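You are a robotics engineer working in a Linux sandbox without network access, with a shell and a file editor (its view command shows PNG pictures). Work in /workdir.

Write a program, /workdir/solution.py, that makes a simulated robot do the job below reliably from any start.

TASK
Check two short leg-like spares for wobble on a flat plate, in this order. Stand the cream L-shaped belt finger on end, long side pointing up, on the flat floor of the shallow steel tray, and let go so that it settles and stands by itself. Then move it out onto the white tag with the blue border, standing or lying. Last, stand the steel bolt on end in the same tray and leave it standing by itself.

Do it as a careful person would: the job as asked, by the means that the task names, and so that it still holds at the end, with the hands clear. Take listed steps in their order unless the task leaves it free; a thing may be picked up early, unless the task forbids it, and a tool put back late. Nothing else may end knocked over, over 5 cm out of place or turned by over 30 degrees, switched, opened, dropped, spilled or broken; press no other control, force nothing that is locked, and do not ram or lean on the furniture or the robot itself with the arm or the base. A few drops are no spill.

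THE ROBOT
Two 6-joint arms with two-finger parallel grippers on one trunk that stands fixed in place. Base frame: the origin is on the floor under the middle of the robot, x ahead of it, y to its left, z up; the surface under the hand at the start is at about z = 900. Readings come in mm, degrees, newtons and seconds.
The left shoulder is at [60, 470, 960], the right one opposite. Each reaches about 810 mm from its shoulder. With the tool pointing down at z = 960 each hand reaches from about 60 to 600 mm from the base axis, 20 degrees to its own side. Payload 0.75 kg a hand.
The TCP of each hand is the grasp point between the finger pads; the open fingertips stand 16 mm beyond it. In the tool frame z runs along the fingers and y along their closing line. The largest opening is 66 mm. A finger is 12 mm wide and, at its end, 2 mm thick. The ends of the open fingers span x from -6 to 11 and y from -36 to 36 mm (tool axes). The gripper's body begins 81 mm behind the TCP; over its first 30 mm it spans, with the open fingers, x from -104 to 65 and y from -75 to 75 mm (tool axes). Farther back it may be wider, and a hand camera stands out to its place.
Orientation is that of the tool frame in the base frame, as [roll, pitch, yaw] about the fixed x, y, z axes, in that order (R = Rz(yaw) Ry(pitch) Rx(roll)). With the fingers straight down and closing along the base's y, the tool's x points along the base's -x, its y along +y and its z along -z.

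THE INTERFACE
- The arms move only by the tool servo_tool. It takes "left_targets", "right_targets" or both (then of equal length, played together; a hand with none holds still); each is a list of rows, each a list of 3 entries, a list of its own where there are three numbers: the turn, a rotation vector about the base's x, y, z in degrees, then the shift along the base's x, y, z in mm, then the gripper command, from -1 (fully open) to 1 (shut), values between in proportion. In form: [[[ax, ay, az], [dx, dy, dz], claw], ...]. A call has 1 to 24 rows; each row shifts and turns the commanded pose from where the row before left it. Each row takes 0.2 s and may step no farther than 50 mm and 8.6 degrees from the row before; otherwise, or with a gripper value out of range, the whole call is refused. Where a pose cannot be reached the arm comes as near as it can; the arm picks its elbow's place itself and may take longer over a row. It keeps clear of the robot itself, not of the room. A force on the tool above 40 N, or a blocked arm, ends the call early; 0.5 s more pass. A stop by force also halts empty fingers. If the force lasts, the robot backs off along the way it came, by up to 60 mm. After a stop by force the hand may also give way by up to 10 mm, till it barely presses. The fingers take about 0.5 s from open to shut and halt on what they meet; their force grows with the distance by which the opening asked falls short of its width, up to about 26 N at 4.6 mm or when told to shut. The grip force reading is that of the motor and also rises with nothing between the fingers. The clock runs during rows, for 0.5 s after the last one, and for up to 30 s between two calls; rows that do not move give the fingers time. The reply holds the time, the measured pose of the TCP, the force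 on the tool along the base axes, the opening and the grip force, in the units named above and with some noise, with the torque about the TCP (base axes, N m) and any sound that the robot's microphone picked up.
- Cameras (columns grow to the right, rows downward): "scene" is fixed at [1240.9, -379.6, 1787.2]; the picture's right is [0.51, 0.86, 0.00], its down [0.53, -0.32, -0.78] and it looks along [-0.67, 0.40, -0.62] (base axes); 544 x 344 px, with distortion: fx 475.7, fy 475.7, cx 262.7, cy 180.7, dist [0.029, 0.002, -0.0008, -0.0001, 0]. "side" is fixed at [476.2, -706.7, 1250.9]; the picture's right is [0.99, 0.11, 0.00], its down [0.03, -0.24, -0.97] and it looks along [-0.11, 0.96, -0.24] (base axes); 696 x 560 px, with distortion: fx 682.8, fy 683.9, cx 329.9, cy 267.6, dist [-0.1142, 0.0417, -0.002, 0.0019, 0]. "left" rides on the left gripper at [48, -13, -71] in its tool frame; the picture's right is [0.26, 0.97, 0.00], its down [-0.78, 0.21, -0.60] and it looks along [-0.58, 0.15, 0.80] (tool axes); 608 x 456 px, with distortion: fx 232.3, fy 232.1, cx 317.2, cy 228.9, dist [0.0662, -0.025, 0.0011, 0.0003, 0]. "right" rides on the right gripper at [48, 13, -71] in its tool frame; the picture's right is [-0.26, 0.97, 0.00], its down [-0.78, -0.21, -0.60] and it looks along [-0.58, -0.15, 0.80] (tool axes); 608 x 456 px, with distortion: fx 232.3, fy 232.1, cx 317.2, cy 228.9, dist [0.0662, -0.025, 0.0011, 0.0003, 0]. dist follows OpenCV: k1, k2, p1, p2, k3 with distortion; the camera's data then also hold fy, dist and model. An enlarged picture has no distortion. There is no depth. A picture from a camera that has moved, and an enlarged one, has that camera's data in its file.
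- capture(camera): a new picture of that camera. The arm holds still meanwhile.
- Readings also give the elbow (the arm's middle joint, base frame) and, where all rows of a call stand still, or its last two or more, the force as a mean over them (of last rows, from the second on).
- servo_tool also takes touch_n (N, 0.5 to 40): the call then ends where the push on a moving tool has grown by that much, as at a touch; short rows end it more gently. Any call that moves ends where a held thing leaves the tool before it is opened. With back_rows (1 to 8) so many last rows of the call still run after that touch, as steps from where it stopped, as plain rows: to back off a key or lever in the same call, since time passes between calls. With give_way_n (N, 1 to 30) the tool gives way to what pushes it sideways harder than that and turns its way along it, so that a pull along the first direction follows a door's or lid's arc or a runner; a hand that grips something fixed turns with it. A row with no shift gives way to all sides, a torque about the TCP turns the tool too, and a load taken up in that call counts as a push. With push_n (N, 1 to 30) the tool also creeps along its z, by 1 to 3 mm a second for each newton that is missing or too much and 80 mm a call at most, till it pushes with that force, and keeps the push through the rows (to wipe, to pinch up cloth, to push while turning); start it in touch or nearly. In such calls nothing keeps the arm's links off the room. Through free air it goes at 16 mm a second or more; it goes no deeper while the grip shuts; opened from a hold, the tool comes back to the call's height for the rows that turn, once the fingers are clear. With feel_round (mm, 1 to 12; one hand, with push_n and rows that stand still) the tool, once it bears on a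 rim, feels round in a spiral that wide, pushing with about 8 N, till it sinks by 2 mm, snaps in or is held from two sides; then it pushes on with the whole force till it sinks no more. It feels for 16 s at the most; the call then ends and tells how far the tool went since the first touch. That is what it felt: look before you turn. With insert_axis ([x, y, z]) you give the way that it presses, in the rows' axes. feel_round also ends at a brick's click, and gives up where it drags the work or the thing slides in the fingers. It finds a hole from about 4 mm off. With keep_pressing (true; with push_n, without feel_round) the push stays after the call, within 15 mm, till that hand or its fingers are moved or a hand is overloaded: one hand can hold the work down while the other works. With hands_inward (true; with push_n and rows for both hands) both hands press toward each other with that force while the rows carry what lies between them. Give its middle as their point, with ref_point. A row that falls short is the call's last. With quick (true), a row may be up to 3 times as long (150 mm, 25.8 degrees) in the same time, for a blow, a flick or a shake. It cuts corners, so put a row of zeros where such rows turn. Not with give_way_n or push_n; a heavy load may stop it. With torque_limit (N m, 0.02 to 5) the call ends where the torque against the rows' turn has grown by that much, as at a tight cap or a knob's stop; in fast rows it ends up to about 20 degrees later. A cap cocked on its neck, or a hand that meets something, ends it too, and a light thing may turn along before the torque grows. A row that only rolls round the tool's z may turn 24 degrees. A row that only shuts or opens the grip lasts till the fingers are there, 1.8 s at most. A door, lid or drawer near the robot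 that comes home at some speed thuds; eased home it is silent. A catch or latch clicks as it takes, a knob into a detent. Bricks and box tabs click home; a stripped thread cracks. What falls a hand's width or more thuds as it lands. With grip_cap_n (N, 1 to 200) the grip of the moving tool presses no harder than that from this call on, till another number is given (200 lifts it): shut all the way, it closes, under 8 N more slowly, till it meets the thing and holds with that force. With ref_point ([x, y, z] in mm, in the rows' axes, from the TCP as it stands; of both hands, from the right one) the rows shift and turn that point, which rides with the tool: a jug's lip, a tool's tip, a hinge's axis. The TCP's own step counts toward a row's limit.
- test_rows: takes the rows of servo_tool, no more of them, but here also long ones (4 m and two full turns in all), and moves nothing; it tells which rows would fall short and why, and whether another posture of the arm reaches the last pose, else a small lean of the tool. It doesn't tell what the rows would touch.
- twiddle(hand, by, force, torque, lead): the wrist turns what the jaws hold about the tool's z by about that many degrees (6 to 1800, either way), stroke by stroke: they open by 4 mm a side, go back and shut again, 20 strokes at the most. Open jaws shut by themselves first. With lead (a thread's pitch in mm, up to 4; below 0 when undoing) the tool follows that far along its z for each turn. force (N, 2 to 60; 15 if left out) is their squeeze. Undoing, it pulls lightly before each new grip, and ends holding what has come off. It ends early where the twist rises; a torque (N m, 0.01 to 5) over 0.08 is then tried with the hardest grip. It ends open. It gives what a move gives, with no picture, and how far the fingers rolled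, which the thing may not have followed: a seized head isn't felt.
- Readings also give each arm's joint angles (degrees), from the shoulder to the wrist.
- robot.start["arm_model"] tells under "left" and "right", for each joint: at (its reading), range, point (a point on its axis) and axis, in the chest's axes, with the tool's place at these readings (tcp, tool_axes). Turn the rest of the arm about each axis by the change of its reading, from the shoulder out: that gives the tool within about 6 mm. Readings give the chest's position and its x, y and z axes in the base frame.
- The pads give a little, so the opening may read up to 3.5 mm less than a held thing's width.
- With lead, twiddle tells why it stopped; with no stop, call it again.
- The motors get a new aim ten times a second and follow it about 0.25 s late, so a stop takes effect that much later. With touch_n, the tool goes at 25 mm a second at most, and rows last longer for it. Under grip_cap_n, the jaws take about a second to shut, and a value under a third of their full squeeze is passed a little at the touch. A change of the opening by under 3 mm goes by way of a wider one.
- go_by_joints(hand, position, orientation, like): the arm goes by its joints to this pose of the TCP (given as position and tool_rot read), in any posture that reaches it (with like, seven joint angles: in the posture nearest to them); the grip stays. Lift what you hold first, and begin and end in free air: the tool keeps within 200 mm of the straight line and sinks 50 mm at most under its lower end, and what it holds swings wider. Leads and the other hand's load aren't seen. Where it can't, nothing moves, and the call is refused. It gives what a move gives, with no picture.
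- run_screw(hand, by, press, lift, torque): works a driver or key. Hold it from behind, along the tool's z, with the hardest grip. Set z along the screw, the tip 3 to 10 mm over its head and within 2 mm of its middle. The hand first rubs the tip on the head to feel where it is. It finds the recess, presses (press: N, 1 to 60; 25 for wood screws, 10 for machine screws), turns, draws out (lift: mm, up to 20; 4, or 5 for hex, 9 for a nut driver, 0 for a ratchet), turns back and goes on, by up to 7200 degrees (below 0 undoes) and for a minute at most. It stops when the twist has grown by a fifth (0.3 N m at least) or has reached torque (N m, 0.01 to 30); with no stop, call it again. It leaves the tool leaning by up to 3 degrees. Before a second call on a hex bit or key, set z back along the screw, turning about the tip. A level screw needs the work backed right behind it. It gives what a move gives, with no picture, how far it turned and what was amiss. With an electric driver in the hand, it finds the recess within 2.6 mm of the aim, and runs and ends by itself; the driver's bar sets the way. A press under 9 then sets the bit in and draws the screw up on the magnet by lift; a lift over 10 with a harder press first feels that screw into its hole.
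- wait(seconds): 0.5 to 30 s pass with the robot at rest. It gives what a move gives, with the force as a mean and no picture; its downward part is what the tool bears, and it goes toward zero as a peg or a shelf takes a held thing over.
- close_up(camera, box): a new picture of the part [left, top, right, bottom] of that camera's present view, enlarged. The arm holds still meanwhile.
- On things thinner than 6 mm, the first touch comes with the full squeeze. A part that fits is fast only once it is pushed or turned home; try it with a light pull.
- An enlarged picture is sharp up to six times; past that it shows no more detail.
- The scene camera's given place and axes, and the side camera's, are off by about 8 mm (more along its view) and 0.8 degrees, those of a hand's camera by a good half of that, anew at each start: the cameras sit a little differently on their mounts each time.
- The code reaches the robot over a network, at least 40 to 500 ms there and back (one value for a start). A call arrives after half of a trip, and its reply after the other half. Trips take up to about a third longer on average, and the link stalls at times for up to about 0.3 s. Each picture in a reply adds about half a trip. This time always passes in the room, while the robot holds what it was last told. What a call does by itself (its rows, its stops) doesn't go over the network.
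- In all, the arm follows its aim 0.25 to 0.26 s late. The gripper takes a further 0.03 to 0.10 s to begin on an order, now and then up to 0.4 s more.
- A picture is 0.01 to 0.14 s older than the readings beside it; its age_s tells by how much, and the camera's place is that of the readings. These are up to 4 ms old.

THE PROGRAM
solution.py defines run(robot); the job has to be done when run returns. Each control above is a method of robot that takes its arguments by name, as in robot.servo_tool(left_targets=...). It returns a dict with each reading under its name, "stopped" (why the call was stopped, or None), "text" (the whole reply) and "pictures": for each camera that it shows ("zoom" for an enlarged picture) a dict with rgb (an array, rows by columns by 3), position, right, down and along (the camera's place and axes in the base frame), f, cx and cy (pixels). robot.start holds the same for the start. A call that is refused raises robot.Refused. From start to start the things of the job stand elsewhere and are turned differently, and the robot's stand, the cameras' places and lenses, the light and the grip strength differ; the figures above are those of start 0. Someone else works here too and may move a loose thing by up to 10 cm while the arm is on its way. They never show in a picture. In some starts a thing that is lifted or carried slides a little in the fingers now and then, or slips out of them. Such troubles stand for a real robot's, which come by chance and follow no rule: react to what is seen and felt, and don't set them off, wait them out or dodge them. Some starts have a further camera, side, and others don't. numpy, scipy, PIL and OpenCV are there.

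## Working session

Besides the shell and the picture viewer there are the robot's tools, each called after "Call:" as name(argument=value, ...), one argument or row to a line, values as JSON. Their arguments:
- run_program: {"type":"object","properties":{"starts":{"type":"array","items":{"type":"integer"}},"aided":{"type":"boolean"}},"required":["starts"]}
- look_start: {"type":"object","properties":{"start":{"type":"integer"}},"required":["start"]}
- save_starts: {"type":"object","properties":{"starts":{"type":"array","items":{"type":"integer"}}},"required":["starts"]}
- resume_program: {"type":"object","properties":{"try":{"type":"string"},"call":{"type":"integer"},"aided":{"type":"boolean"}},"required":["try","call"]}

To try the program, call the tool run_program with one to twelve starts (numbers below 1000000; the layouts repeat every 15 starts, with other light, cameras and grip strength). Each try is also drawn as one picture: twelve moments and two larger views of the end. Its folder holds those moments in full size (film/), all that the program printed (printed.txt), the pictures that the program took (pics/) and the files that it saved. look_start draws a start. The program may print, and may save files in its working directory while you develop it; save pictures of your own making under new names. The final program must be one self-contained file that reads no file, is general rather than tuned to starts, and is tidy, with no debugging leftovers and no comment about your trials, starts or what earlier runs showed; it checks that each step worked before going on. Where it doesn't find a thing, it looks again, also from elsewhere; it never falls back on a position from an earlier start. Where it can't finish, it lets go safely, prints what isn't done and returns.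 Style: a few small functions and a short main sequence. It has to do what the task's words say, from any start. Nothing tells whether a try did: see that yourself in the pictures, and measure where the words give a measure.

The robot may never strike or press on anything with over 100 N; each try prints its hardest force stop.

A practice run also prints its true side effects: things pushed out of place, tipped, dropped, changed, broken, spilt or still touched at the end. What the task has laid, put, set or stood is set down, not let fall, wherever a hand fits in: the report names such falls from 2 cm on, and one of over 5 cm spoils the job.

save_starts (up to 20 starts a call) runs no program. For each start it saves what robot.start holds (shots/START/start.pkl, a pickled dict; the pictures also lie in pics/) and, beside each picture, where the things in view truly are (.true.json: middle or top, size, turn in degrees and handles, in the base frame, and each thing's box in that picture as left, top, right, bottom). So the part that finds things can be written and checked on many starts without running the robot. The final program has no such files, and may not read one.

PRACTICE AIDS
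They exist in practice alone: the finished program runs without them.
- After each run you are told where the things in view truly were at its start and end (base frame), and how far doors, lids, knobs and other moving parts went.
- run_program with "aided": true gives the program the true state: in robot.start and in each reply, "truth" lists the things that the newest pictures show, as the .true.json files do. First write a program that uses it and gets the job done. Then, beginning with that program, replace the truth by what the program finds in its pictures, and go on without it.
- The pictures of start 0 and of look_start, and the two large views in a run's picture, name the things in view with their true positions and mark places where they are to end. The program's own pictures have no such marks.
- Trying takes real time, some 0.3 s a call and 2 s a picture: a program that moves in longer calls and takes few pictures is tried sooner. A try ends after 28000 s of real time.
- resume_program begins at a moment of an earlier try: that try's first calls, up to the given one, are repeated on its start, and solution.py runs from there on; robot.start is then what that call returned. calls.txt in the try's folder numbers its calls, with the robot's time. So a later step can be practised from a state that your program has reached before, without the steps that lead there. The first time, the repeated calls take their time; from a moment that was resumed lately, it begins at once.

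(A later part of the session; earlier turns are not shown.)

Call:
run_program(
  starts=[100,101,102,103,104,105,106,107,108,109,110,111],
)

```text
start 100: the program ran to its end; ended at 448 s after 177 calls; force stops 0; side effects: none; picture: runs/016_start100/film.png
truly, at the start (base frame, mm): spare belt finger middle [412.0, -231.0, 915.0], turned 0.0 degrees; weighing tray inside top [440.0, -100.0, 901.0], turned 0.0 degrees; batch tag middle [679.0, -175.0, 901.0], turned 146.0 degrees; bolt middle [420.0, 50.0, 909.0], turned 0.0 degrees; weighing tray middle [440.0, -100.0, 909.0], turned 0.0 degrees; marker pen middle [380.0, -430.0, 909.0], turned 0.0 degrees; gauge jaw middle [610.0, -394.0, 952.0], slid to 0.0 (shut 27.0, open 0.0); plate group middle [625.0, 130.0, 983.0], turned 0.0 degrees; plate group middle [625.0, 205.0, 983.0], turned 0.0 degrees; setting block middle [570.0, -555.0, 950.0], turned 0.0 degrees; plate group middle [625.0, 280.0, 983.0], turned 0.0 degrees
truly, at the end (base frame, mm): spare belt finger middle [659.0, -163.0, 950.0], turned -89.0 degrees; weighing tray inside top [440.0, -100.0, 901.0], turned 0.0 degrees; batch tag middle [679.0, -175.0, 901.0], turned 146.0 degrees; bolt middle [443.0, -99.0, 929.0], turned -173.0 degrees; marker pen middle [380.0, -430.0, 909.0], turned 0.0 degrees; setting block middle [570.0, -555.0, 950.0], turned 0.0 degrees
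truly, parts that move: gauge jaw slides from 27 (shut) to 0 (open) mm: 0 at the start, 0 to 0 on the way, 0 at the end; test button slides from 0 (shut) to 4 (open) mm: -0 at the start, -0 to -0 on the way, -0 at the end; tester power switch turns from 0 (shut) to 60 (open) degrees: 0 at the start, 0 to 0 on the way, 0 at the end; bench scale tare button slides from 0 (shut) to 2 (open) mm: -0 at the start, -0 to -0 on the way, -0 at the end; probe arm turns from 0 (shut) to 100 (open) degrees: 100 at the start, 100 to 100 on the way, 100 at the end; rear test probe slides from 0 (shut) to 3 (open) mm: -0 at the start, -0 to -0 on the way, -0 at the end; top bench drawer slides from 0 (shut) to 380 (open) mm: 0 at the start, 0 to 0 on the way, 0 at the end; middle bench drawer slides from 0 (shut) to 380 (open) mm: 0 at the start, 0 to 0 on the way, 0 at the end
Setback: the belt finger has moved.
Setback: the belt finger has moved.
Done.

start 101: the program ran to its end; ended at 473 s after 187 calls; force stops 0; side effects: none; picture: runs/016_start101/film.png
truly, at the start (base frame, mm): spare belt finger middle [412.0, -31.0, 915.0], turned 0.0 degrees; weighing tray inside top [440.0, 100.0, 901.0], turned 0.0 degrees; batch tag middle [640.0, 170.0, 901.0], turned 94.0 degrees; bolt middle [420.0, 250.0, 909.0], turned 0.0 degrees; weighing tray middle [440.0, 100.0, 909.0], turned 0.0 degrees; marker pen middle [380.0, -230.0, 909.0], turned 0.0 degrees; plate group middle [625.0, 330.0, 983.0], turned 0.0 degrees; plate group middle [625.0, 405.0, 983.0], turned 0.0 degrees; gauge jaw middle [610.0, -194.0, 952.0], slid to 0.0 (shut 27.0, open 0.0); plate group middle [625.0, 480.0, 983.0], turned 0.0 degrees; torn plate group middle [625.0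, 555.0, 983.0], turned 0.0 degrees
truly, at the end (base frame, mm): spare belt finger middle [637.0, 191.0, 950.0], turned -10.0 degrees; weighing tray inside top [440.0, 100.0, 901.0], turned 0.0 degrees; batch tag middle [640.0, 170.0, 901.0], turned 94.0 degrees; bolt middle [440.0, 97.0, 929.0], turned -155.0 degrees; bench scale tare button middle [552.0, -601.0, 956.0], slid to -0.0 (shut 0.0, open 2.0); marker pen middle [380.0, -230.0, 909.0], turned 0.0 degrees
truly, parts that move: gauge jaw slides from 27 (shut) to 0 (open) mm: 0 at the start, 0 to 0 on the way, 0 at the end; test button slides from 0 (shut) to 4 (open) mm: -0 at the start, -0 to -0 on the way, -0 at the end; tester power switch turns from 0 (shut) to 60 (open) degrees: 0 at the start, 0 to 0 on the way, 0 at the end; top bench drawer slides from 0 (shut) to 380 (open) mm: 0 at the start, 0 to 0 on the way, 0 at the end; bench scale tare button slides from 0 (shut) to 2 (open) mm: -0 at the start, -0 to -0 on the way, -0 at the end; middle bench drawer slides from 0 (shut) to 380 (open) mm: 0 at the start, 0 to 0 on the way, 0 at the end
Setback: the left arm was stopped: stopped in row 14 (left hand): the held thing left the tool; the commanded pose is now the measured one.
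Setback: the belt finger is not upright in the hand.
Done.

start 102: the program ran to its end; ended at 406 s after 151 calls; force stops 0; side effects: none; picture: runs/016_start102/film.png
truly, at the start (base frame, mm): spare belt finger middle [412.0, -231.0, 915.0], turned 0.0 degrees; weighing tray inside top [440.0, -100.0, 901.0], turned 0.0 degrees; batch tag middle [580.0, -58.0, 901.0], turned -145.0 degrees; bolt middle [420.0, 50.0, 909.0], turned 0.0 degrees; weighing tray middle [440.0, -100.0, 909.0], turned 0.0 degrees; marker pen middle [380.0, -430.0, 909.0], turned 0.0 degrees; gauge jaw middle [610.0, -394.0, 952.0], slid to 0.0 (shut 27.0, open 0.0); plate group middle [625.0, 130.0, 983.0], turned 0.0 degrees; plate group middle [625.0, 205.0, 983.0], turned 0.0 degrees; plate group middle [625.0, 280.0, 983.0], turned 0.0 degrees; setting block middle [570.0, -555.0, 950.0], turned 0.0 degrees
truly, at the end (base frame, mm): spare belt finger middle [582.0, -61.0, 950.0], turned -70.0 degrees; weighing tray inside top [440.0, -100.0, 901.0], turned 0.0 degrees; batch tag middle [580.0, -58.0, 901.0], turned -145.0 degrees; bolt middle [441.0, -102.0, 929.0], turned -171.0 degrees; marker pen middle [380.0, -430.0, 909.0], turned 0.0 degrees; rubber stamp middle [542.0, 630.0, 939.0], turned 90.0 degrees; setting block middle [570.0, -555.0, 950.0], turned 0.0 degrees
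truly, parts that move: gauge jaw slides from 27 (shut) to 0 (open) mm: 0 at the start, 0 to 0 on the way, 0 at the end; test button slides from 0 (shut) to 4 (open) mm: -0 at the start, -0 to -0 on the way, -0 at the end; tester power switch turns from 0 (shut) to 60 (open) degrees: 0 at the start, 0 to 0 on the way, 0 at the end; bench scale tare button slides from 0 (shut) to 2 (open) mm: -0 at the start, -0 to -0 on the way, -0 at the end; top bench drawer slides from 0 (shut) to 380 (open) mm: 0 at the start, 0 to 0 on the way, 0 at the end; middle bench drawer slides from 0 (shut) to 380 (open) mm: 0 at the start, 0 to 0 on the way, 0 at the end
Done.

start 103: the program ran to its end; ended at 424 s after 151 calls; force stops 0; side effects: none; picture: runs/016_start103/film.png
truly, at the start (base frame, mm): spare belt finger middle [412.0, -31.0, 915.0], turned 0.0 degrees; weighing tray inside top [440.0, 100.0, 901.0], turned 0.0 degrees; batch tag middle [669.0, 197.0, 901.0], turned -83.0 degrees; bolt middle [420.0, 250.0, 909.0], turned 0.0 degrees; weighing tray middle [440.0, 100.0, 909.0], turned 0.0 degrees; marker pen middle [380.0, -230.0, 909.0], turned 0.0 degrees; plate group middle [625.0, 330.0, 983.0], turned 0.0 degrees; plate group middle [625.0, 405.0, 983.0], turned 0.0 degrees; gauge jaw middle [610.0, -194.0, 952.0], slid to 0.0 (shut 27.0, open 0.0); plate group middle [625.0, 480.0, 983.0], turned 0.0 degrees; setting block middle [570.0, -355.0, 950.0], turned 0.0 degrees; torn plate group middle [625.0, 555.0, 983.0], turned 0.0 degrees
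truly, at the end (base frame, mm): spare belt finger middle [670.0, 198.0, 950.0], turned -100.0 degrees; weighing tray inside top [440.0, 100.0, 901.0], turned 0.0 degrees; batch tag middle [669.0, 197.0, 901.0], turned -83.0 degrees; bolt middle [439.0, 102.0, 929.0], turned -153.0 degrees; bench scale tare button middle [552.0, -601.0, 956.0], slid to -0.0 (shut 0.0, open 2.0); marker pen middle [380.0, -230.0, 909.0], turned 0.0 degrees
truly, parts that move: gauge jaw slides from 27 (shut) to 0 (open) mm: 0 at the start, 0 to 0 on the way, 0 at the end; bench scale tare button slides from 0 (shut) to 2 (open) mm: -0 at the start, -0 to -0 on the way, -0 at the end; test button slides from 0 (shut) to 4 (open) mm: -0 at the start, -0 to -0 on the way, -0 at the end; tester power switch turns from 0 (shut) to 60 (open) degrees: 0 at the start, 0 to 0 on the way, 0 at the end; top bench drawer slides from 0 (shut) to 380 (open) mm: 0 at the start, 0 to 0 on the way, 0 at the end; middle bench drawer slides from 0 (shut) to 380 (open) mm: 0 at the start, 0 to 0 on the way, 0 at the end
Done.

start 104: the program ran to its end; ended at 432 s after 167 calls; force stops 0; side effects: none; picture: runs/016_start104/film.png
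truly, at the start (base frame, mm): spare belt finger middle [412.0, -231.0, 915.0], turned 0.0 degrees; weighing tray inside top [440.0, -100.0, 901.0], turned 0.0 degrees; batch tag middle [597.0, -75.0, 901.0], turned -87.0 degrees; bolt middle [420.0, 50.0, 909.0], turned 0.0 degrees; weighing tray middle [440.0, -100.0, 909.0], turned 0.0 degrees; marker pen middle [380.0, -430.0, 909.0], turned 0.0 degrees; plate group middle [625.0, 130.0, 983.0], turned 0.0 degrees; plate group middle [625.0, 205.0, 983.0], turned 0.0 degrees; gauge jaw middle [610.0, -394.0, 952.0], slid to 0.0 (shut 27.0, open 0.0); plate group middle [625.0, 280.0, 983.0], turned 0.0 degrees
truly, at the end (base frame, mm): spare belt finger middle [598.0, -74.0, 950.0], turned -70.0 degrees; weighing tray inside top [440.0, -100.0, 901.0], turned 0.0 degrees; batch tag middle [597.0, -75.0, 901.0], turned -87.0 degrees; bolt middle [437.0, -97.0, 929.0], turned -173.0 degrees; marker pen middle [380.0, -430.0, 909.0], turned 0.0 degrees; rubber stamp middle [542.0, 630.0, 939.0], turned 90.0 degrees; setting block middle [570.0, -555.0, 950.0], turned 0.0 degrees
truly, parts that move: gauge jaw slides from 27 (shut) to 0 (open) mm: 0 at the start, 0 to 0 on the way, 0 at the end; test button slides from 0 (shut) to 4 (open) mm: -0 at the start, -0 to -0 on the way, -0 at the end; probe arm turns from 0 (shut) to 100 (open) degrees: 100 at the start, 100 to 100 on the way, 100 at the end; top bench drawer slides from 0 (shut) to 380 (open) mm: 0 at the start, 0 to 0 on the way, 0 at the end; middle bench drawer slides from 0 (shut) to 380 (open) mm: 0 at the start, 0 to 0 on the way, 0 at the end
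Setback: the belt finger has moved.
Done.

start 105: the program ran to its end; ended at 377 s after 145 calls; force stops 0; side effects: none; picture: runs/016_start105/film.png
truly, at the start (base frame, mm): spare belt finger middle [412.0, -31.0, 915.0], turned 0.0 degrees; weighing tray inside top [440.0, 100.0, 901.0], turned 0.0 degrees; batch tag middle [674.0, 196.0, 901.0], turned 49.0 degrees; bolt middle [420.0, 250.0, 909.0], turned 0.0 degrees; weighing tray middle [440.0, 100.0, 909.0], turned 0.0 degrees; marker pen middle [380.0, -230.0, 909.0], turned 0.0 degrees; plate group middle [625.0, 330.0, 983.0], turned 0.0 degrees; plate group middle [625.0, 405.0, 983.0], turned 0.0 degrees; gauge jaw middle [610.0, -194.0, 952.0], slid to 0.0 (shut 27.0, open 0.0); plate group middle [625.0, 480.0, 983.0], turned 0.0 degrees; setting block middle [570.0, -355.0, 950.0], turned 0.0 degrees; torn plate group middle [625.0, 555.0, 983.0], turned 0.0 degrees
truly, at the end (base frame, mm): spare belt finger middle [506.0, 78.0, 929.0], turned -114.0 degrees; weighing tray inside top [440.0, 101.0, 901.0], turned 0.0 degrees; batch tag middle [674.0, 196.0, 901.0], turned 49.0 degrees; bolt middle [420.0, 250.0, 909.0], turned 0.0 degrees; bench scale tare button middle [552.0, -601.0, 956.0], slid to -0.0 (shut 0.0, open 2.0)
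truly, parts that move: gauge jaw slides from 27 (shut) to 0 (open) mm: 0 at the start, 0 to 0 on the way, 0 at the end; bench scale tare button slides from 0 (shut) to 2 (open) mm: -0 at the start, -0 to -0 on the way, -0 at the end; test button slides from 0 (shut) to 4 (open) mm: -0 at the start, -0 to -0 on the way, -0 at the end; tester power switch turns from 0 (shut) to 60 (open) degrees: 0 at the start, 0 to 0 on the way, 0 at the end; top bench drawer slides from 0 (shut) to 380 (open) mm: 0 at the start, 0 to 0 on the way, 0 at the end
Setback: the left arm was stopped: stopped in row 8 (left hand): the held thing left the tool; the commanded pose is now the measured one.
Setback: the left arm was stopped: stopped in row 17 (left hand): the held thing left the tool; the commanded pose is now the measured one.
Setback: there is no safe way to take the belt finger.
Setback: there is no safe way to take the belt finger.
Setback: there is no safe way to take the belt finger.
Setback: there is no safe way to take the belt finger.
Setback: there is no safe way to take the belt finger.
Setback: there is no safe way to take the belt finger.
Setback: there is no safe way to take the belt finger.
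Setback: there is no safe way to take the belt finger.
Setback: there is no safe way to take the belt finger.
Setback: there is no safe way to take the belt finger.
Not done: putting the belt finger on the tag.
Not done: putting the bolt on the tray.

start 106: the program ran to its end; ended at 375 s after 151 calls; force stops 0; side effects: none; picture: runs/016_start106/film.png
truly, at the start (base frame, mm): spare belt finger middle [412.0, -31.0, 915.0], turned 0.0 degrees; weighing tray inside top [440.0, 100.0, 901.0], turned 0.0 degrees; batch tag middle [610.0, 180.0, 901.0], turned -148.0 degrees; bolt middle [420.0, 250.0, 909.0], turned 0.0 degrees; weighing tray middle [440.0, 100.0, 909.0], turned 0.0 degrees; marker pen middle [380.0, -230.0, 909.0], turned 0.0 degrees; gauge jaw middle [610.0, -194.0, 952.0], slid to 0.0 (shut 27.0, open 0.0); plate group middle [625.0, 330.0, 983.0], turned 0.0 degrees; plate group middle [625.0, 405.0, 983.0], turned 0.0 degrees; setting block middle [570.0, -355.0, 950.0], turned 0.0 degrees
truly, at the end (base frame, mm): spare belt finger middle [610.0, 173.0, 950.0], turned -82.0 degrees; weighing tray inside top [440.0, 100.0, 901.0], turned 0.0 degrees; batch tag middle [610.0, 180.0, 901.0], turned -148.0 degrees; bolt middle [439.0, 96.0, 929.0], turned -165.0 degrees; bench scale tare button middle [552.0, -601.0, 956.0], slid to -0.0 (shut 0.0, open 2.0); marker pen middle [380.0, -230.0, 909.0], turned 0.0 degrees
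truly, parts that move: gauge jaw slides from 27 (shut) to 0 (open) mm: 0 at the start, 0 to 0 on the way, 0 at the end; bench scale tare button slides from 0 (shut) to 2 (open) mm: -0 at the start, -0 to -0 on the way, -0 at the end; test button slides from 0 (shut) to 4 (open) mm: -0 at the start, -0 to -0 on the way, -0 at the end; tester power switch turns from 0 (shut) to 60 (open) degrees: 0 at the start, 0 to 0 on the way, 0 at the end; top bench drawer slides from 0 (shut) to 380 (open) mm: 0 at the start, 0 to 0 on the way, 0 at the end; middle bench drawer slides from 0 (shut) to 380 (open) mm: 0 at the start, 0 to 0 on the way, 0 at the end
Done.

start 107: the program ran to its end; ended at 410 s after 154 calls; force stops 0; side effects: none; picture: runs/016_start107/film.png
truly, at the start (base frame, mm): spare belt finger middle [412.0, -231.0, 915.0], turned 0.0 degrees; weighing tray inside top [440.0, -100.0, 901.0], turned 0.0 degrees; batch tag middle [652.0, -144.0, 901.0], turned 42.0 degrees; bolt middle [420.0, 50.0, 909.0], turned 0.0 degrees; marker pen middle [380.0, -430.0, 909.0], turned 0.0 degrees; weighing tray middle [440.0, -100.0, 909.0], turned 0.0 degrees; gauge jaw middle [610.0, -394.0, 952.0], slid to 0.0 (shut 27.0, open 0.0); setting block middle [570.0, -555.0, 950.0], turned 0.0 degrees; plate group middle [625.0, 130.0, 983.0], turned 0.0 degrees; plate group middle [625.0, 205.0, 983.0], turned 0.0 degrees; plate group middle [625.0, 280.0, 983.0], turned 0.0 degrees; test button middle [720.0, -500.0, 950.0], slid to -0.0 (shut 0.0, open 4.0)
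truly, at the end (base frame, mm): spare belt finger middle [652.0, -143.0, 950.0], turned -70.0 degrees; weighing tray inside top [440.0, -100.0, 901.0], turned 0.0 degrees; batch tag middle [652.0, -144.0, 901.0], turned 42.0 degrees; bolt middle [441.0, -96.0, 929.0], turned -173.0 degrees; marker pen middle [380.0, -430.0, 909.0], turned 0.0 degrees; setting block middle [570.0, -555.0, 950.0], turned 0.0 degrees
truly, parts that move: gauge jaw slides from 27 (shut) to 0 (open) mm: 0 at the start, 0 to 0 on the way, 0 at the end; test button slides from 0 (shut) to 4 (open) mm: -0 at the start, -0 to -0 on the way, -0 at the end; tester power switch turns from 0 (shut) to 60 (open) degrees: 0 at the start, 0 to 0 on the way, 0 at the end; bench scale tare button slides from 0 (shut) to 2 (open) mm: -0 at the start, -0 to -0 on the way, -0 at the end; front test probe slides from 0 (shut) to 3 (open) mm: -0 at the start, -0 to -0 on the way, -0 at the end; probe arm turns from 0 (shut) to 100 (open) degrees: 100 at the start, 100 to 100 on the way, 100 at the end; top bench drawer slides from 0 (shut) to 380 (open) mm: 0 at the start, 0 to 0 on the way, 0 at the end; middle bench drawer slides from 0 (shut) to 380 (open) mm: 0 at the start, 0 to 0 on the way, 0 at the end
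Done.

start 108: the program ran to its end; ended at 374 s after 150 calls; force stops 0; side effects: none; picture: runs/016_start108/film.png
truly, at the start (base frame, mm): spare belt finger middle [462.0, -231.0, 915.0], turned 0.0 degrees; weighing tray inside top [490.0, -100.0, 901.0], turned 0.0 degrees; batch tag middle [635.0, -190.0, 901.0], turned -59.0 degrees; bolt middle [470.0, 50.0, 909.0], turned 0.0 degrees; marker pen middle [430.0, -430.0, 909.0], turned 0.0 degrees; weighing tray middle [490.0, -100.0, 909.0], turned 0.0 degrees; gauge jaw middle [660.0, -394.0, 952.0], slid to 0.0 (shut 27.0, open 0.0); setting block middle [620.0, -555.0, 950.0], turned 0.0 degrees; plate group middle [675.0, 130.0, 983.0], turned 0.0 degrees; plate group middle [675.0, 205.0, 983.0], turned 0.0 degrees
truly, at the end (base frame, mm): spare belt finger middle [628.0, -177.0, 950.0], turned -69.0 degrees; weighing tray inside top [490.0, -100.0, 901.0], turned 0.0 degrees; batch tag middle [635.0, -190.0, 901.0], turned -59.0 degrees; bolt middle [489.0, -102.0, 929.0], turned -166.0 degrees; marker pen middle [430.0, -430.0, 909.0], turned 0.0 degrees
truly, parts that move: gauge jaw slides from 27 (shut) to 0 (open) mm: 0 at the start, 0 to 0 on the way, 0 at the end; test button slides from 0 (shut) to 4 (open) mm: -0 at the start, -0 to -0 on the way, -0 at the end; tester power switch turns from 0 (shut) to 60 (open) degrees: 0 at the start, 0 to 0 on the way, 0 at the end; front test probe slides from 0 (shut) to 3 (open) mm: -0 at the start, -0 to -0 on the way, -0 at the end; probe arm turns from 0 (shut) to 100 (open) degrees: 100 at the start, 100 to 100 on the way, 100 at the end; top bench drawer slides from 0 (shut) to 380 (open) mm: 0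 at the start, 0 to 0 on the way, 0 at the end; middle bench drawer slides from 0 (shut) to 380 (open) mm: 0 at the start, 0 to 0 on the way, 0 at the end
Done.

start 109: the program ran to its end; ended at 383 s after 151 calls; force stops 0; side effects: none; picture: runs/016_start109/film.png
truly, at the start (base frame, mm): spare belt finger middle [412.0, -31.0, 915.0], turned 0.0 degrees; weighing tray inside top [440.0, 100.0, 901.0], turned 0.0 degrees; batch tag middle [682.0, 197.0, 901.0], turned -180.0 degrees; bolt middle [420.0, 250.0, 909.0], turned 0.0 degrees; marker pen middle [380.0, -230.0, 909.0], turned 0.0 degrees; weighing tray middle [440.0, 100.0, 909.0], turned 0.0 degrees; gauge jaw middle [610.0, -194.0, 952.0], slid to 0.0 (shut 27.0, open 0.0); plate group middle [625.0, 330.0, 983.0], turned 0.0 degrees; plate group middle [625.0, 405.0, 983.0], turned 0.0 degrees
truly, at the end (base frame, mm): spare belt finger middle [661.0, 195.0, 950.0], turned -100.0 degrees; weighing tray inside top [440.0, 100.0, 901.0], turned 0.0 degrees; batch tag middle [682.0, 197.0, 901.0], turned -180.0 degrees; bolt middle [434.0, 98.0, 929.0], turned -155.0 degrees; bench scale tare button middle [552.0, -601.0, 956.0], slid to -0.0 (shut 0.0, open 2.0); marker pen middle [380.0, -230.0, 909.0], turned 0.0 degrees
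truly, parts that move: gauge jaw slides from 27 (shut) to 0 (open) mm: 0 at the start, 0 to 0 on the way, 0 at the end; test button slides from 0 (shut) to 4 (open) mm: -0 at the start, -0 to -0 on the way, -0 at the end; tester power switch turns from 0 (shut) to 60 (open) degrees: 0 at the start, 0 to 0 on the way, 0 at the end; top bench drawer slides from 0 (shut) to 380 (open) mm: 0 at the start, 0 to 0 on the way, 0 at the end; middle bench drawer slides from 0 (shut) to 380 (open) mm: 0 at the start, 0 to 0 on the way, 0 at the end; bench scale tare button slides from 0 (shut) to 2 (open) mm: -0 at the start, -0 to -0 on the way, -0 at the end
Done.

start 110: the program ran to its end; ended at 367 s after 153 calls; force stops 0; side effects: none; picture: runs/016_start110/film.png
truly, at the start (base frame, mm): spare belt finger middle [412.0, -281.0, 915.0], turned 0.0 degrees; weighing tray inside top [440.0, -150.0, 901.0], turned 0.0 degrees; batch tag middle [543.0, -106.0, 901.0], turned -85.0 degrees; bolt middle [420.0, 0.0, 909.0], turned 0.0 degrees; marker pen middle [380.0, -480.0, 909.0], turned 0.0 degrees; weighing tray middle [440.0, -150.0, 909.0], turned 0.0 degrees; gauge jaw middle [610.0, -444.0, 952.0], slid to 0.0 (shut 27.0, open 0.0); plate group middle [625.0, 80.0, 983.0], turned 0.0 degrees; plate group middle [625.0, 155.0, 983.0], turned 0.0 degrees; plate group middle [625.0, 230.0, 983.0], turned 0.0 degrees; setting block middle [570.0, -605.0, 950.0], turned 0.0 degrees; torn plate group middle [625.0, 305.0, 983.0], turned 0.0 degrees; top bench drawer middle [461.0, 290.0, 753.0], slid to 0.0 (shut 0.0, open 380.0)
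truly, at the end (base frame, mm): spare belt finger middle [537.0, -107.0, 950.0], turned -60.0 degrees; weighing tray inside top [440.0, -150.0, 901.0], turned 0.0 degrees; batch tag middle [543.0, -106.0, 901.0], turned -85.0 degrees; bolt middle [440.0, -156.0, 929.0], turned -174.0 degrees; marker pen middle [380.0, -480.0, 909.0], turned 0.0 degrees; rubber stamp middle [542.0, 580.0, 939.0], turned 90.0 degrees; setting block middle [570.0, -605.0, 950.0], turned 0.0 degrees
truly, parts that move: gauge jaw slides from 27 (shut) to 0 (open) mm: 0 at the start, 0 to 0 on the way, 0 at the end; top bench drawer slides from 0 (shut) to 380 (open) mm: 0 at the start, 0 to 0 on the way, 0 at the end; test button slides from 0 (shut) to 4 (open) mm: -0 at the start, -0 to -0 on the way, -0 at the end; middle bench drawer slides from 0 (shut) to 380 (open) mm: 0 at the start, 0 to 0 on the way, 0 at the end
Done.

start 111: the program ran to its end; ended at 352 s after 149 calls; force stops 0; side effects: none; picture: runs/016_start111/film.png
truly, at the start (base frame, mm): spare belt finger middle [412.0, -281.0, 915.0], turned 0.0 degrees; weighing tray inside top [440.0, -150.0, 901.0], turned 0.0 degrees; batch tag middle [619.0, -160.0, 901.0], turned -55.0 degrees; bolt middle [420.0, 0.0, 909.0], turned 0.0 degrees; weighing tray middle [440.0, -150.0, 909.0], turned 0.0 degrees; marker pen middle [380.0, -480.0, 909.0], turned 0.0 degrees; plate group middle [625.0, 80.0, 983.0], turned 0.0 degrees; plate group middle [625.0, 155.0, 983.0], turned 0.0 degrees; gauge jaw middle [610.0, -444.0, 952.0], slid to 0.0 (shut 27.0, open 0.0); plate group middle [625.0, 230.0, 983.0], turned 0.0 degrees; torn plate group middle [625.0, 305.0, 983.0], turned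 0.0 degrees; setting block middle [570.0, -605.0, 950.0], turned 0.0 degrees; top bench drawer middle [461.0, 290.0, 753.0], slid to 0.0 (shut 0.0, open 380.0)
truly, at the end (base frame, mm): spare belt finger middle [623.0, -161.0, 950.0], turned -62.0 degrees; weighing tray inside top [440.0, -150.0, 901.0], turned 0.0 degrees; batch tag middle [619.0, -160.0, 901.0], turned -55.0 degrees; bolt middle [440.0, -148.0, 929.0], turned -174.0 degrees; marker pen middle [380.0, -480.0, 909.0], turned 0.0 degrees; setting block middle [570.0, -605.0, 950.0], turned 0.0 degrees
truly, parts that move: gauge jaw slides from 27 (shut) to 0 (open) mm: 0 at the start, 0 to 0 on the way, 0 at the end; top bench drawer slides from 0 (shut) to 380 (open) mm: 0 at the start, 0 to 0 on the way, 0 at the end; test button slides from 0 (shut) to 4 (open) mm: -0 at the start, -0 to -0 on the way, -0 at the end; tester power switch turns from 0 (shut) to 60 (open) degrees: 0 at the start, 0 to 0 on the way, 0 at the end; middle bench drawer slides from 0 (shut) to 380 (open) mm: 0 at the start, 0 to 0 on the way, 0 at the end
Done.
```

View /workdir/runs/016_start105/film.png

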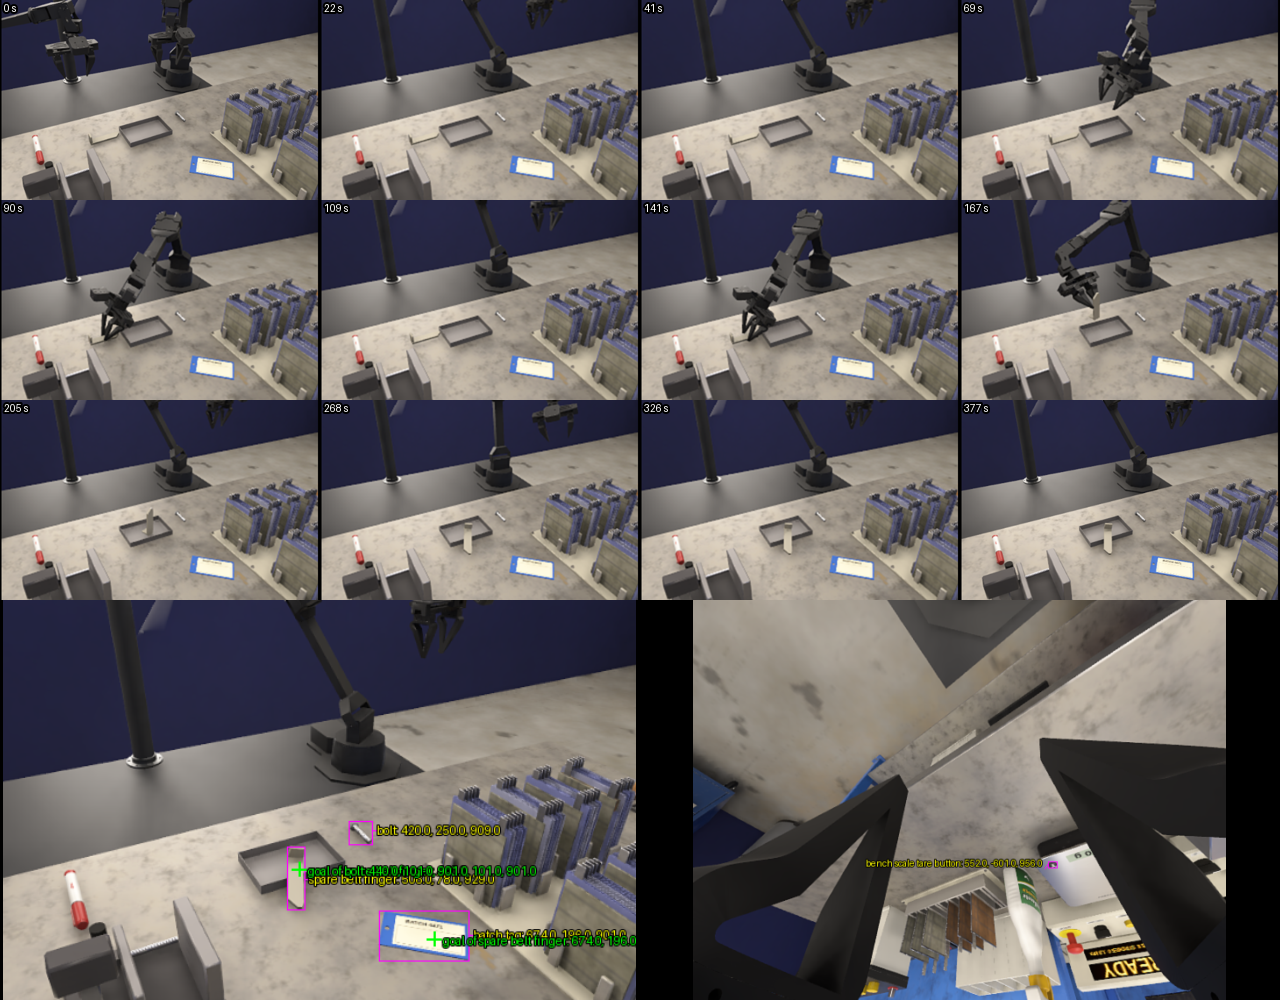

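```bash
cd /workdir && ls runs/016_start105 runs/016_start105/film; ls runs/016_start105/pics | head -100 | tr '\n' ' '; cut -c1-160 runs/016_start105/calls.txt | sed -n 1,150p | awk '{printf "%s | ", $0} END {print ""}' | cut -c1-7000
```

```text
runs/016_start105:
calls.txt
film
film.png
pics
printed.txt
solution.py

runs/016_start105/film:
00_0s.png
01_22s.png
02_41s.png
03_69s.png
04_90s.png
05_109s.png
06_141s.png
07_167s.png
08_205s.png
09_268s.png
10_326s.png
11_377s.png
000_left.json 000_left.png 000_right.json 000_right.png 000_scene.json 000_scene.png 000_side.json 000_side.png 001_zoom.json 001_zoom.png 002_zoom.json 002_zoom.png 003_zoom.json 003_zoom.png 004_zoom.json 004_zoom.png 010_zoom.json 010_zoom.png 011_zoom.json 011_zoom.png 012_zoom.json 012_zoom.png 014_zoom.json 014_zoom.png 015_zoom.json 015_zoom.png 016_zoom.json 016_zoom.png 018_zoom.json 018_zoom.png 019_zoom.json 019_zoom.png 020_zoom.json 020_zoom.png 022_zoom.json 022_zoom.png 023_zoom.json 023_zoom.png 025_zoom.json 025_zoom.png 026_zoom.json 026_zoom.png 027_zoom.json 027_zoom.png 029_zoom.json 029_zoom.png 030_zoom.json 030_zoom.png 031_zoom.json 031_zoom.png 033_zoom.json 033_zoom.png 034_zoom.json 034_zoom.png 035_zoom.json 035_zoom.png 041_zoom.json 041_zoom.png 044_zoom.json 044_zoom.png 063_zoom.json 063_zoom.png 064_zoom.json 064_zoom.png 069_zoom.json 069_zoom.png 072_zoom.json 072_zoom.png 082_zoom.json 082_zoom.png 089_zoom.json 089_zoom.png 090_zoom.json 090_zoom.png 092_zoom.json 092_zoom.png 097_zoom.json 097_zoom.png 105_zoom.json 105_zoom.png 106_zoom.json 106_zoom.png 107_zoom.json 107_zoom.png 108_zoom.json 108_zoom.png 113_zoom.json 113_zoom.png 115_zoom.json 115_zoom.png 121_zoom.json 121_zoom.png 132_zoom.json 132_zoom.png 133_zoom.json 133_zoom.png 134_zoom.json 134_zoom.png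 138_zoom.json 138_zoom.png 1 0.3 s close_up | 2 2.2 s close_up | 3 2.8 s close_up | 4 4.5 s close_up | 5 9.0 s servo_tool | 6 14.7 s servo_tool | 7 15.9 s servo_tool | 8 16.3 s close_up | 9 19.5 s close_up | 10 22.4 s close_up | 11 25.2 s close_up | 12 27.3 s close_up | 13 29.4 s close_up | 14 31.4 s close_up | 15 33.3 s close_up | 16 35.2 s close_up | 17 38.8 s close_up | 18 41.1 s close_up | 19 43.1 s close_up | 20 45.4 s close_up | 21 47.5 s close_up | 22 49.6 s close_up | 23 52.1 s close_up | 24 54.7 s close_up | 25 56.8 s close_up | 26 57.5 s close_up | 27 60.1 s close_up | 28 68.8 s servo_tool | 29 71.3 s servo_tool | 30 73.0 s servo_tool | 31 73.3 s close_up | 32 78.1 s servo_tool | 33 78.5 s close_up | 34 81.9 s servo_tool | 35 83.3 s servo_tool | 36 85.7 s servo_tool | 37 88.0 s servo_tool | 38 89.7 s servo_tool | 39 93.1 s servo_tool | 40 94.6 s servo_tool | 41 96.5 s servo_tool | 42 98.2 s servo_tool | 43 101.8 s servo_tool | 44 103.3 s servo_tool | 45 109.0 s servo_tool | 46 111.3 s servo_tool | 47 111.7 s close_up | 48 114.7 s close_up | 49 124.3 s servo_tool | 50 126.8 s servo_tool | 51 128.6 s servo_tool | 52 129.0 s close_up | 53 133.5 s servo_tool | 54 133.9 s close_up | 55 137.5 s servo_tool | 56 139.0 s servo_tool | 57 141.3 s servo_tool | 58 143.6 s servo_tool | 59 144.9 s servo_tool | 60 147.6 s servo_tool | 61 149.1 s servo_tool | 62 149.5 s close_up | 63 158.7 s servo_tool | 64 164.4 s servo_tool | 65 165.5 s servo_tool | 66 167.4 s servo_tool | 67 167.8 s close_up | 68 170.7 s close_up | 69 175.6 s servo_tool | 70 176.1 s close_up | 71 180.2 s servo_tool | 72 182.5 s servo_tool | 73 184.8 s servo_tool | 74 185.2 s close_up | 75 189.7 s servo_tool | 76 190.9 s servo_tool | 77 194.5 s servo_tool | 78 200.3 s servo_tool | 79 204.9 s servo_tool | 80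 205.4 s close_up | 81 208.6 s close_up | 82 211.4 s close_up | 83 213.9 s close_up | 84 223.6 s servo_tool | 85 228.3 s servo_tool | 86 229.8 s servo_tool | 87 230.2 s close_up | 88 234.1 s servo_tool | 89 234.5 s close_up | 90 238.3 s servo_tool | 91 239.8 s servo_tool | 92 242.3 s servo_tool | 93 244.0 s servo_tool | 94 244.5 s close_up | 95 253.5 s servo_tool | 96 255.1 s servo_tool | 97 256.4 s servo_tool | 98 257.7 s servo_tool | 99 261.2 s servo_tool | 100 262.7 s servo_tool | 101 268.4 s servo_tool | 102 272.7 s servo_tool | 103 273.1 s close_up | 104 275.4 s close_up | 105 277.5 s close_up | 106 283.2 s servo_tool | 107 284.7 s servo_tool | 108 285.1 s close_up | 109 287.1 s close_up | 110 292.8 s servo_tool | 111 294.3 s servo_tool | 112 294.8 s close_up | 113 297.1 s close_up | 114 303.4 s servo_tool | 115 304.9 s servo_tool | 116 305.3 s close_up | 117 307.7 s close_up | 118 314.5 s servo_tool | 119 316.0 s servo_tool | 120 316.4 s close_up | 121 319.0 s close_up | 122 325.8 s servo_tool | 123 327.3 s servo_tool | 124 327.7 s close_up | 125 329.9 s close_up | 126 334.8 s servo_tool | 127 336.3 s servo_tool | 128 336.7 s close_up | 129 338.8 s close_up | 130 344.2 s servo_tool | 131 345.7 s servo_tool | 132 346.1 s close_up | 133 347.9 s close_up | 134 352.8 s servo_tool | 135 354.3 s servo_tool | 136 354.7 s close_up | 137 356.9 s close_up | 138 363.1 s servo_tool | 139 364.6 s servo_tool | 140 364.9 s close_up | 141 366.7 s close_up | 142 372.1 s servo_tool | 143 373.6 s servo_tool | 144 374.0 s close_up | 145 376.2 s close_up | 
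```

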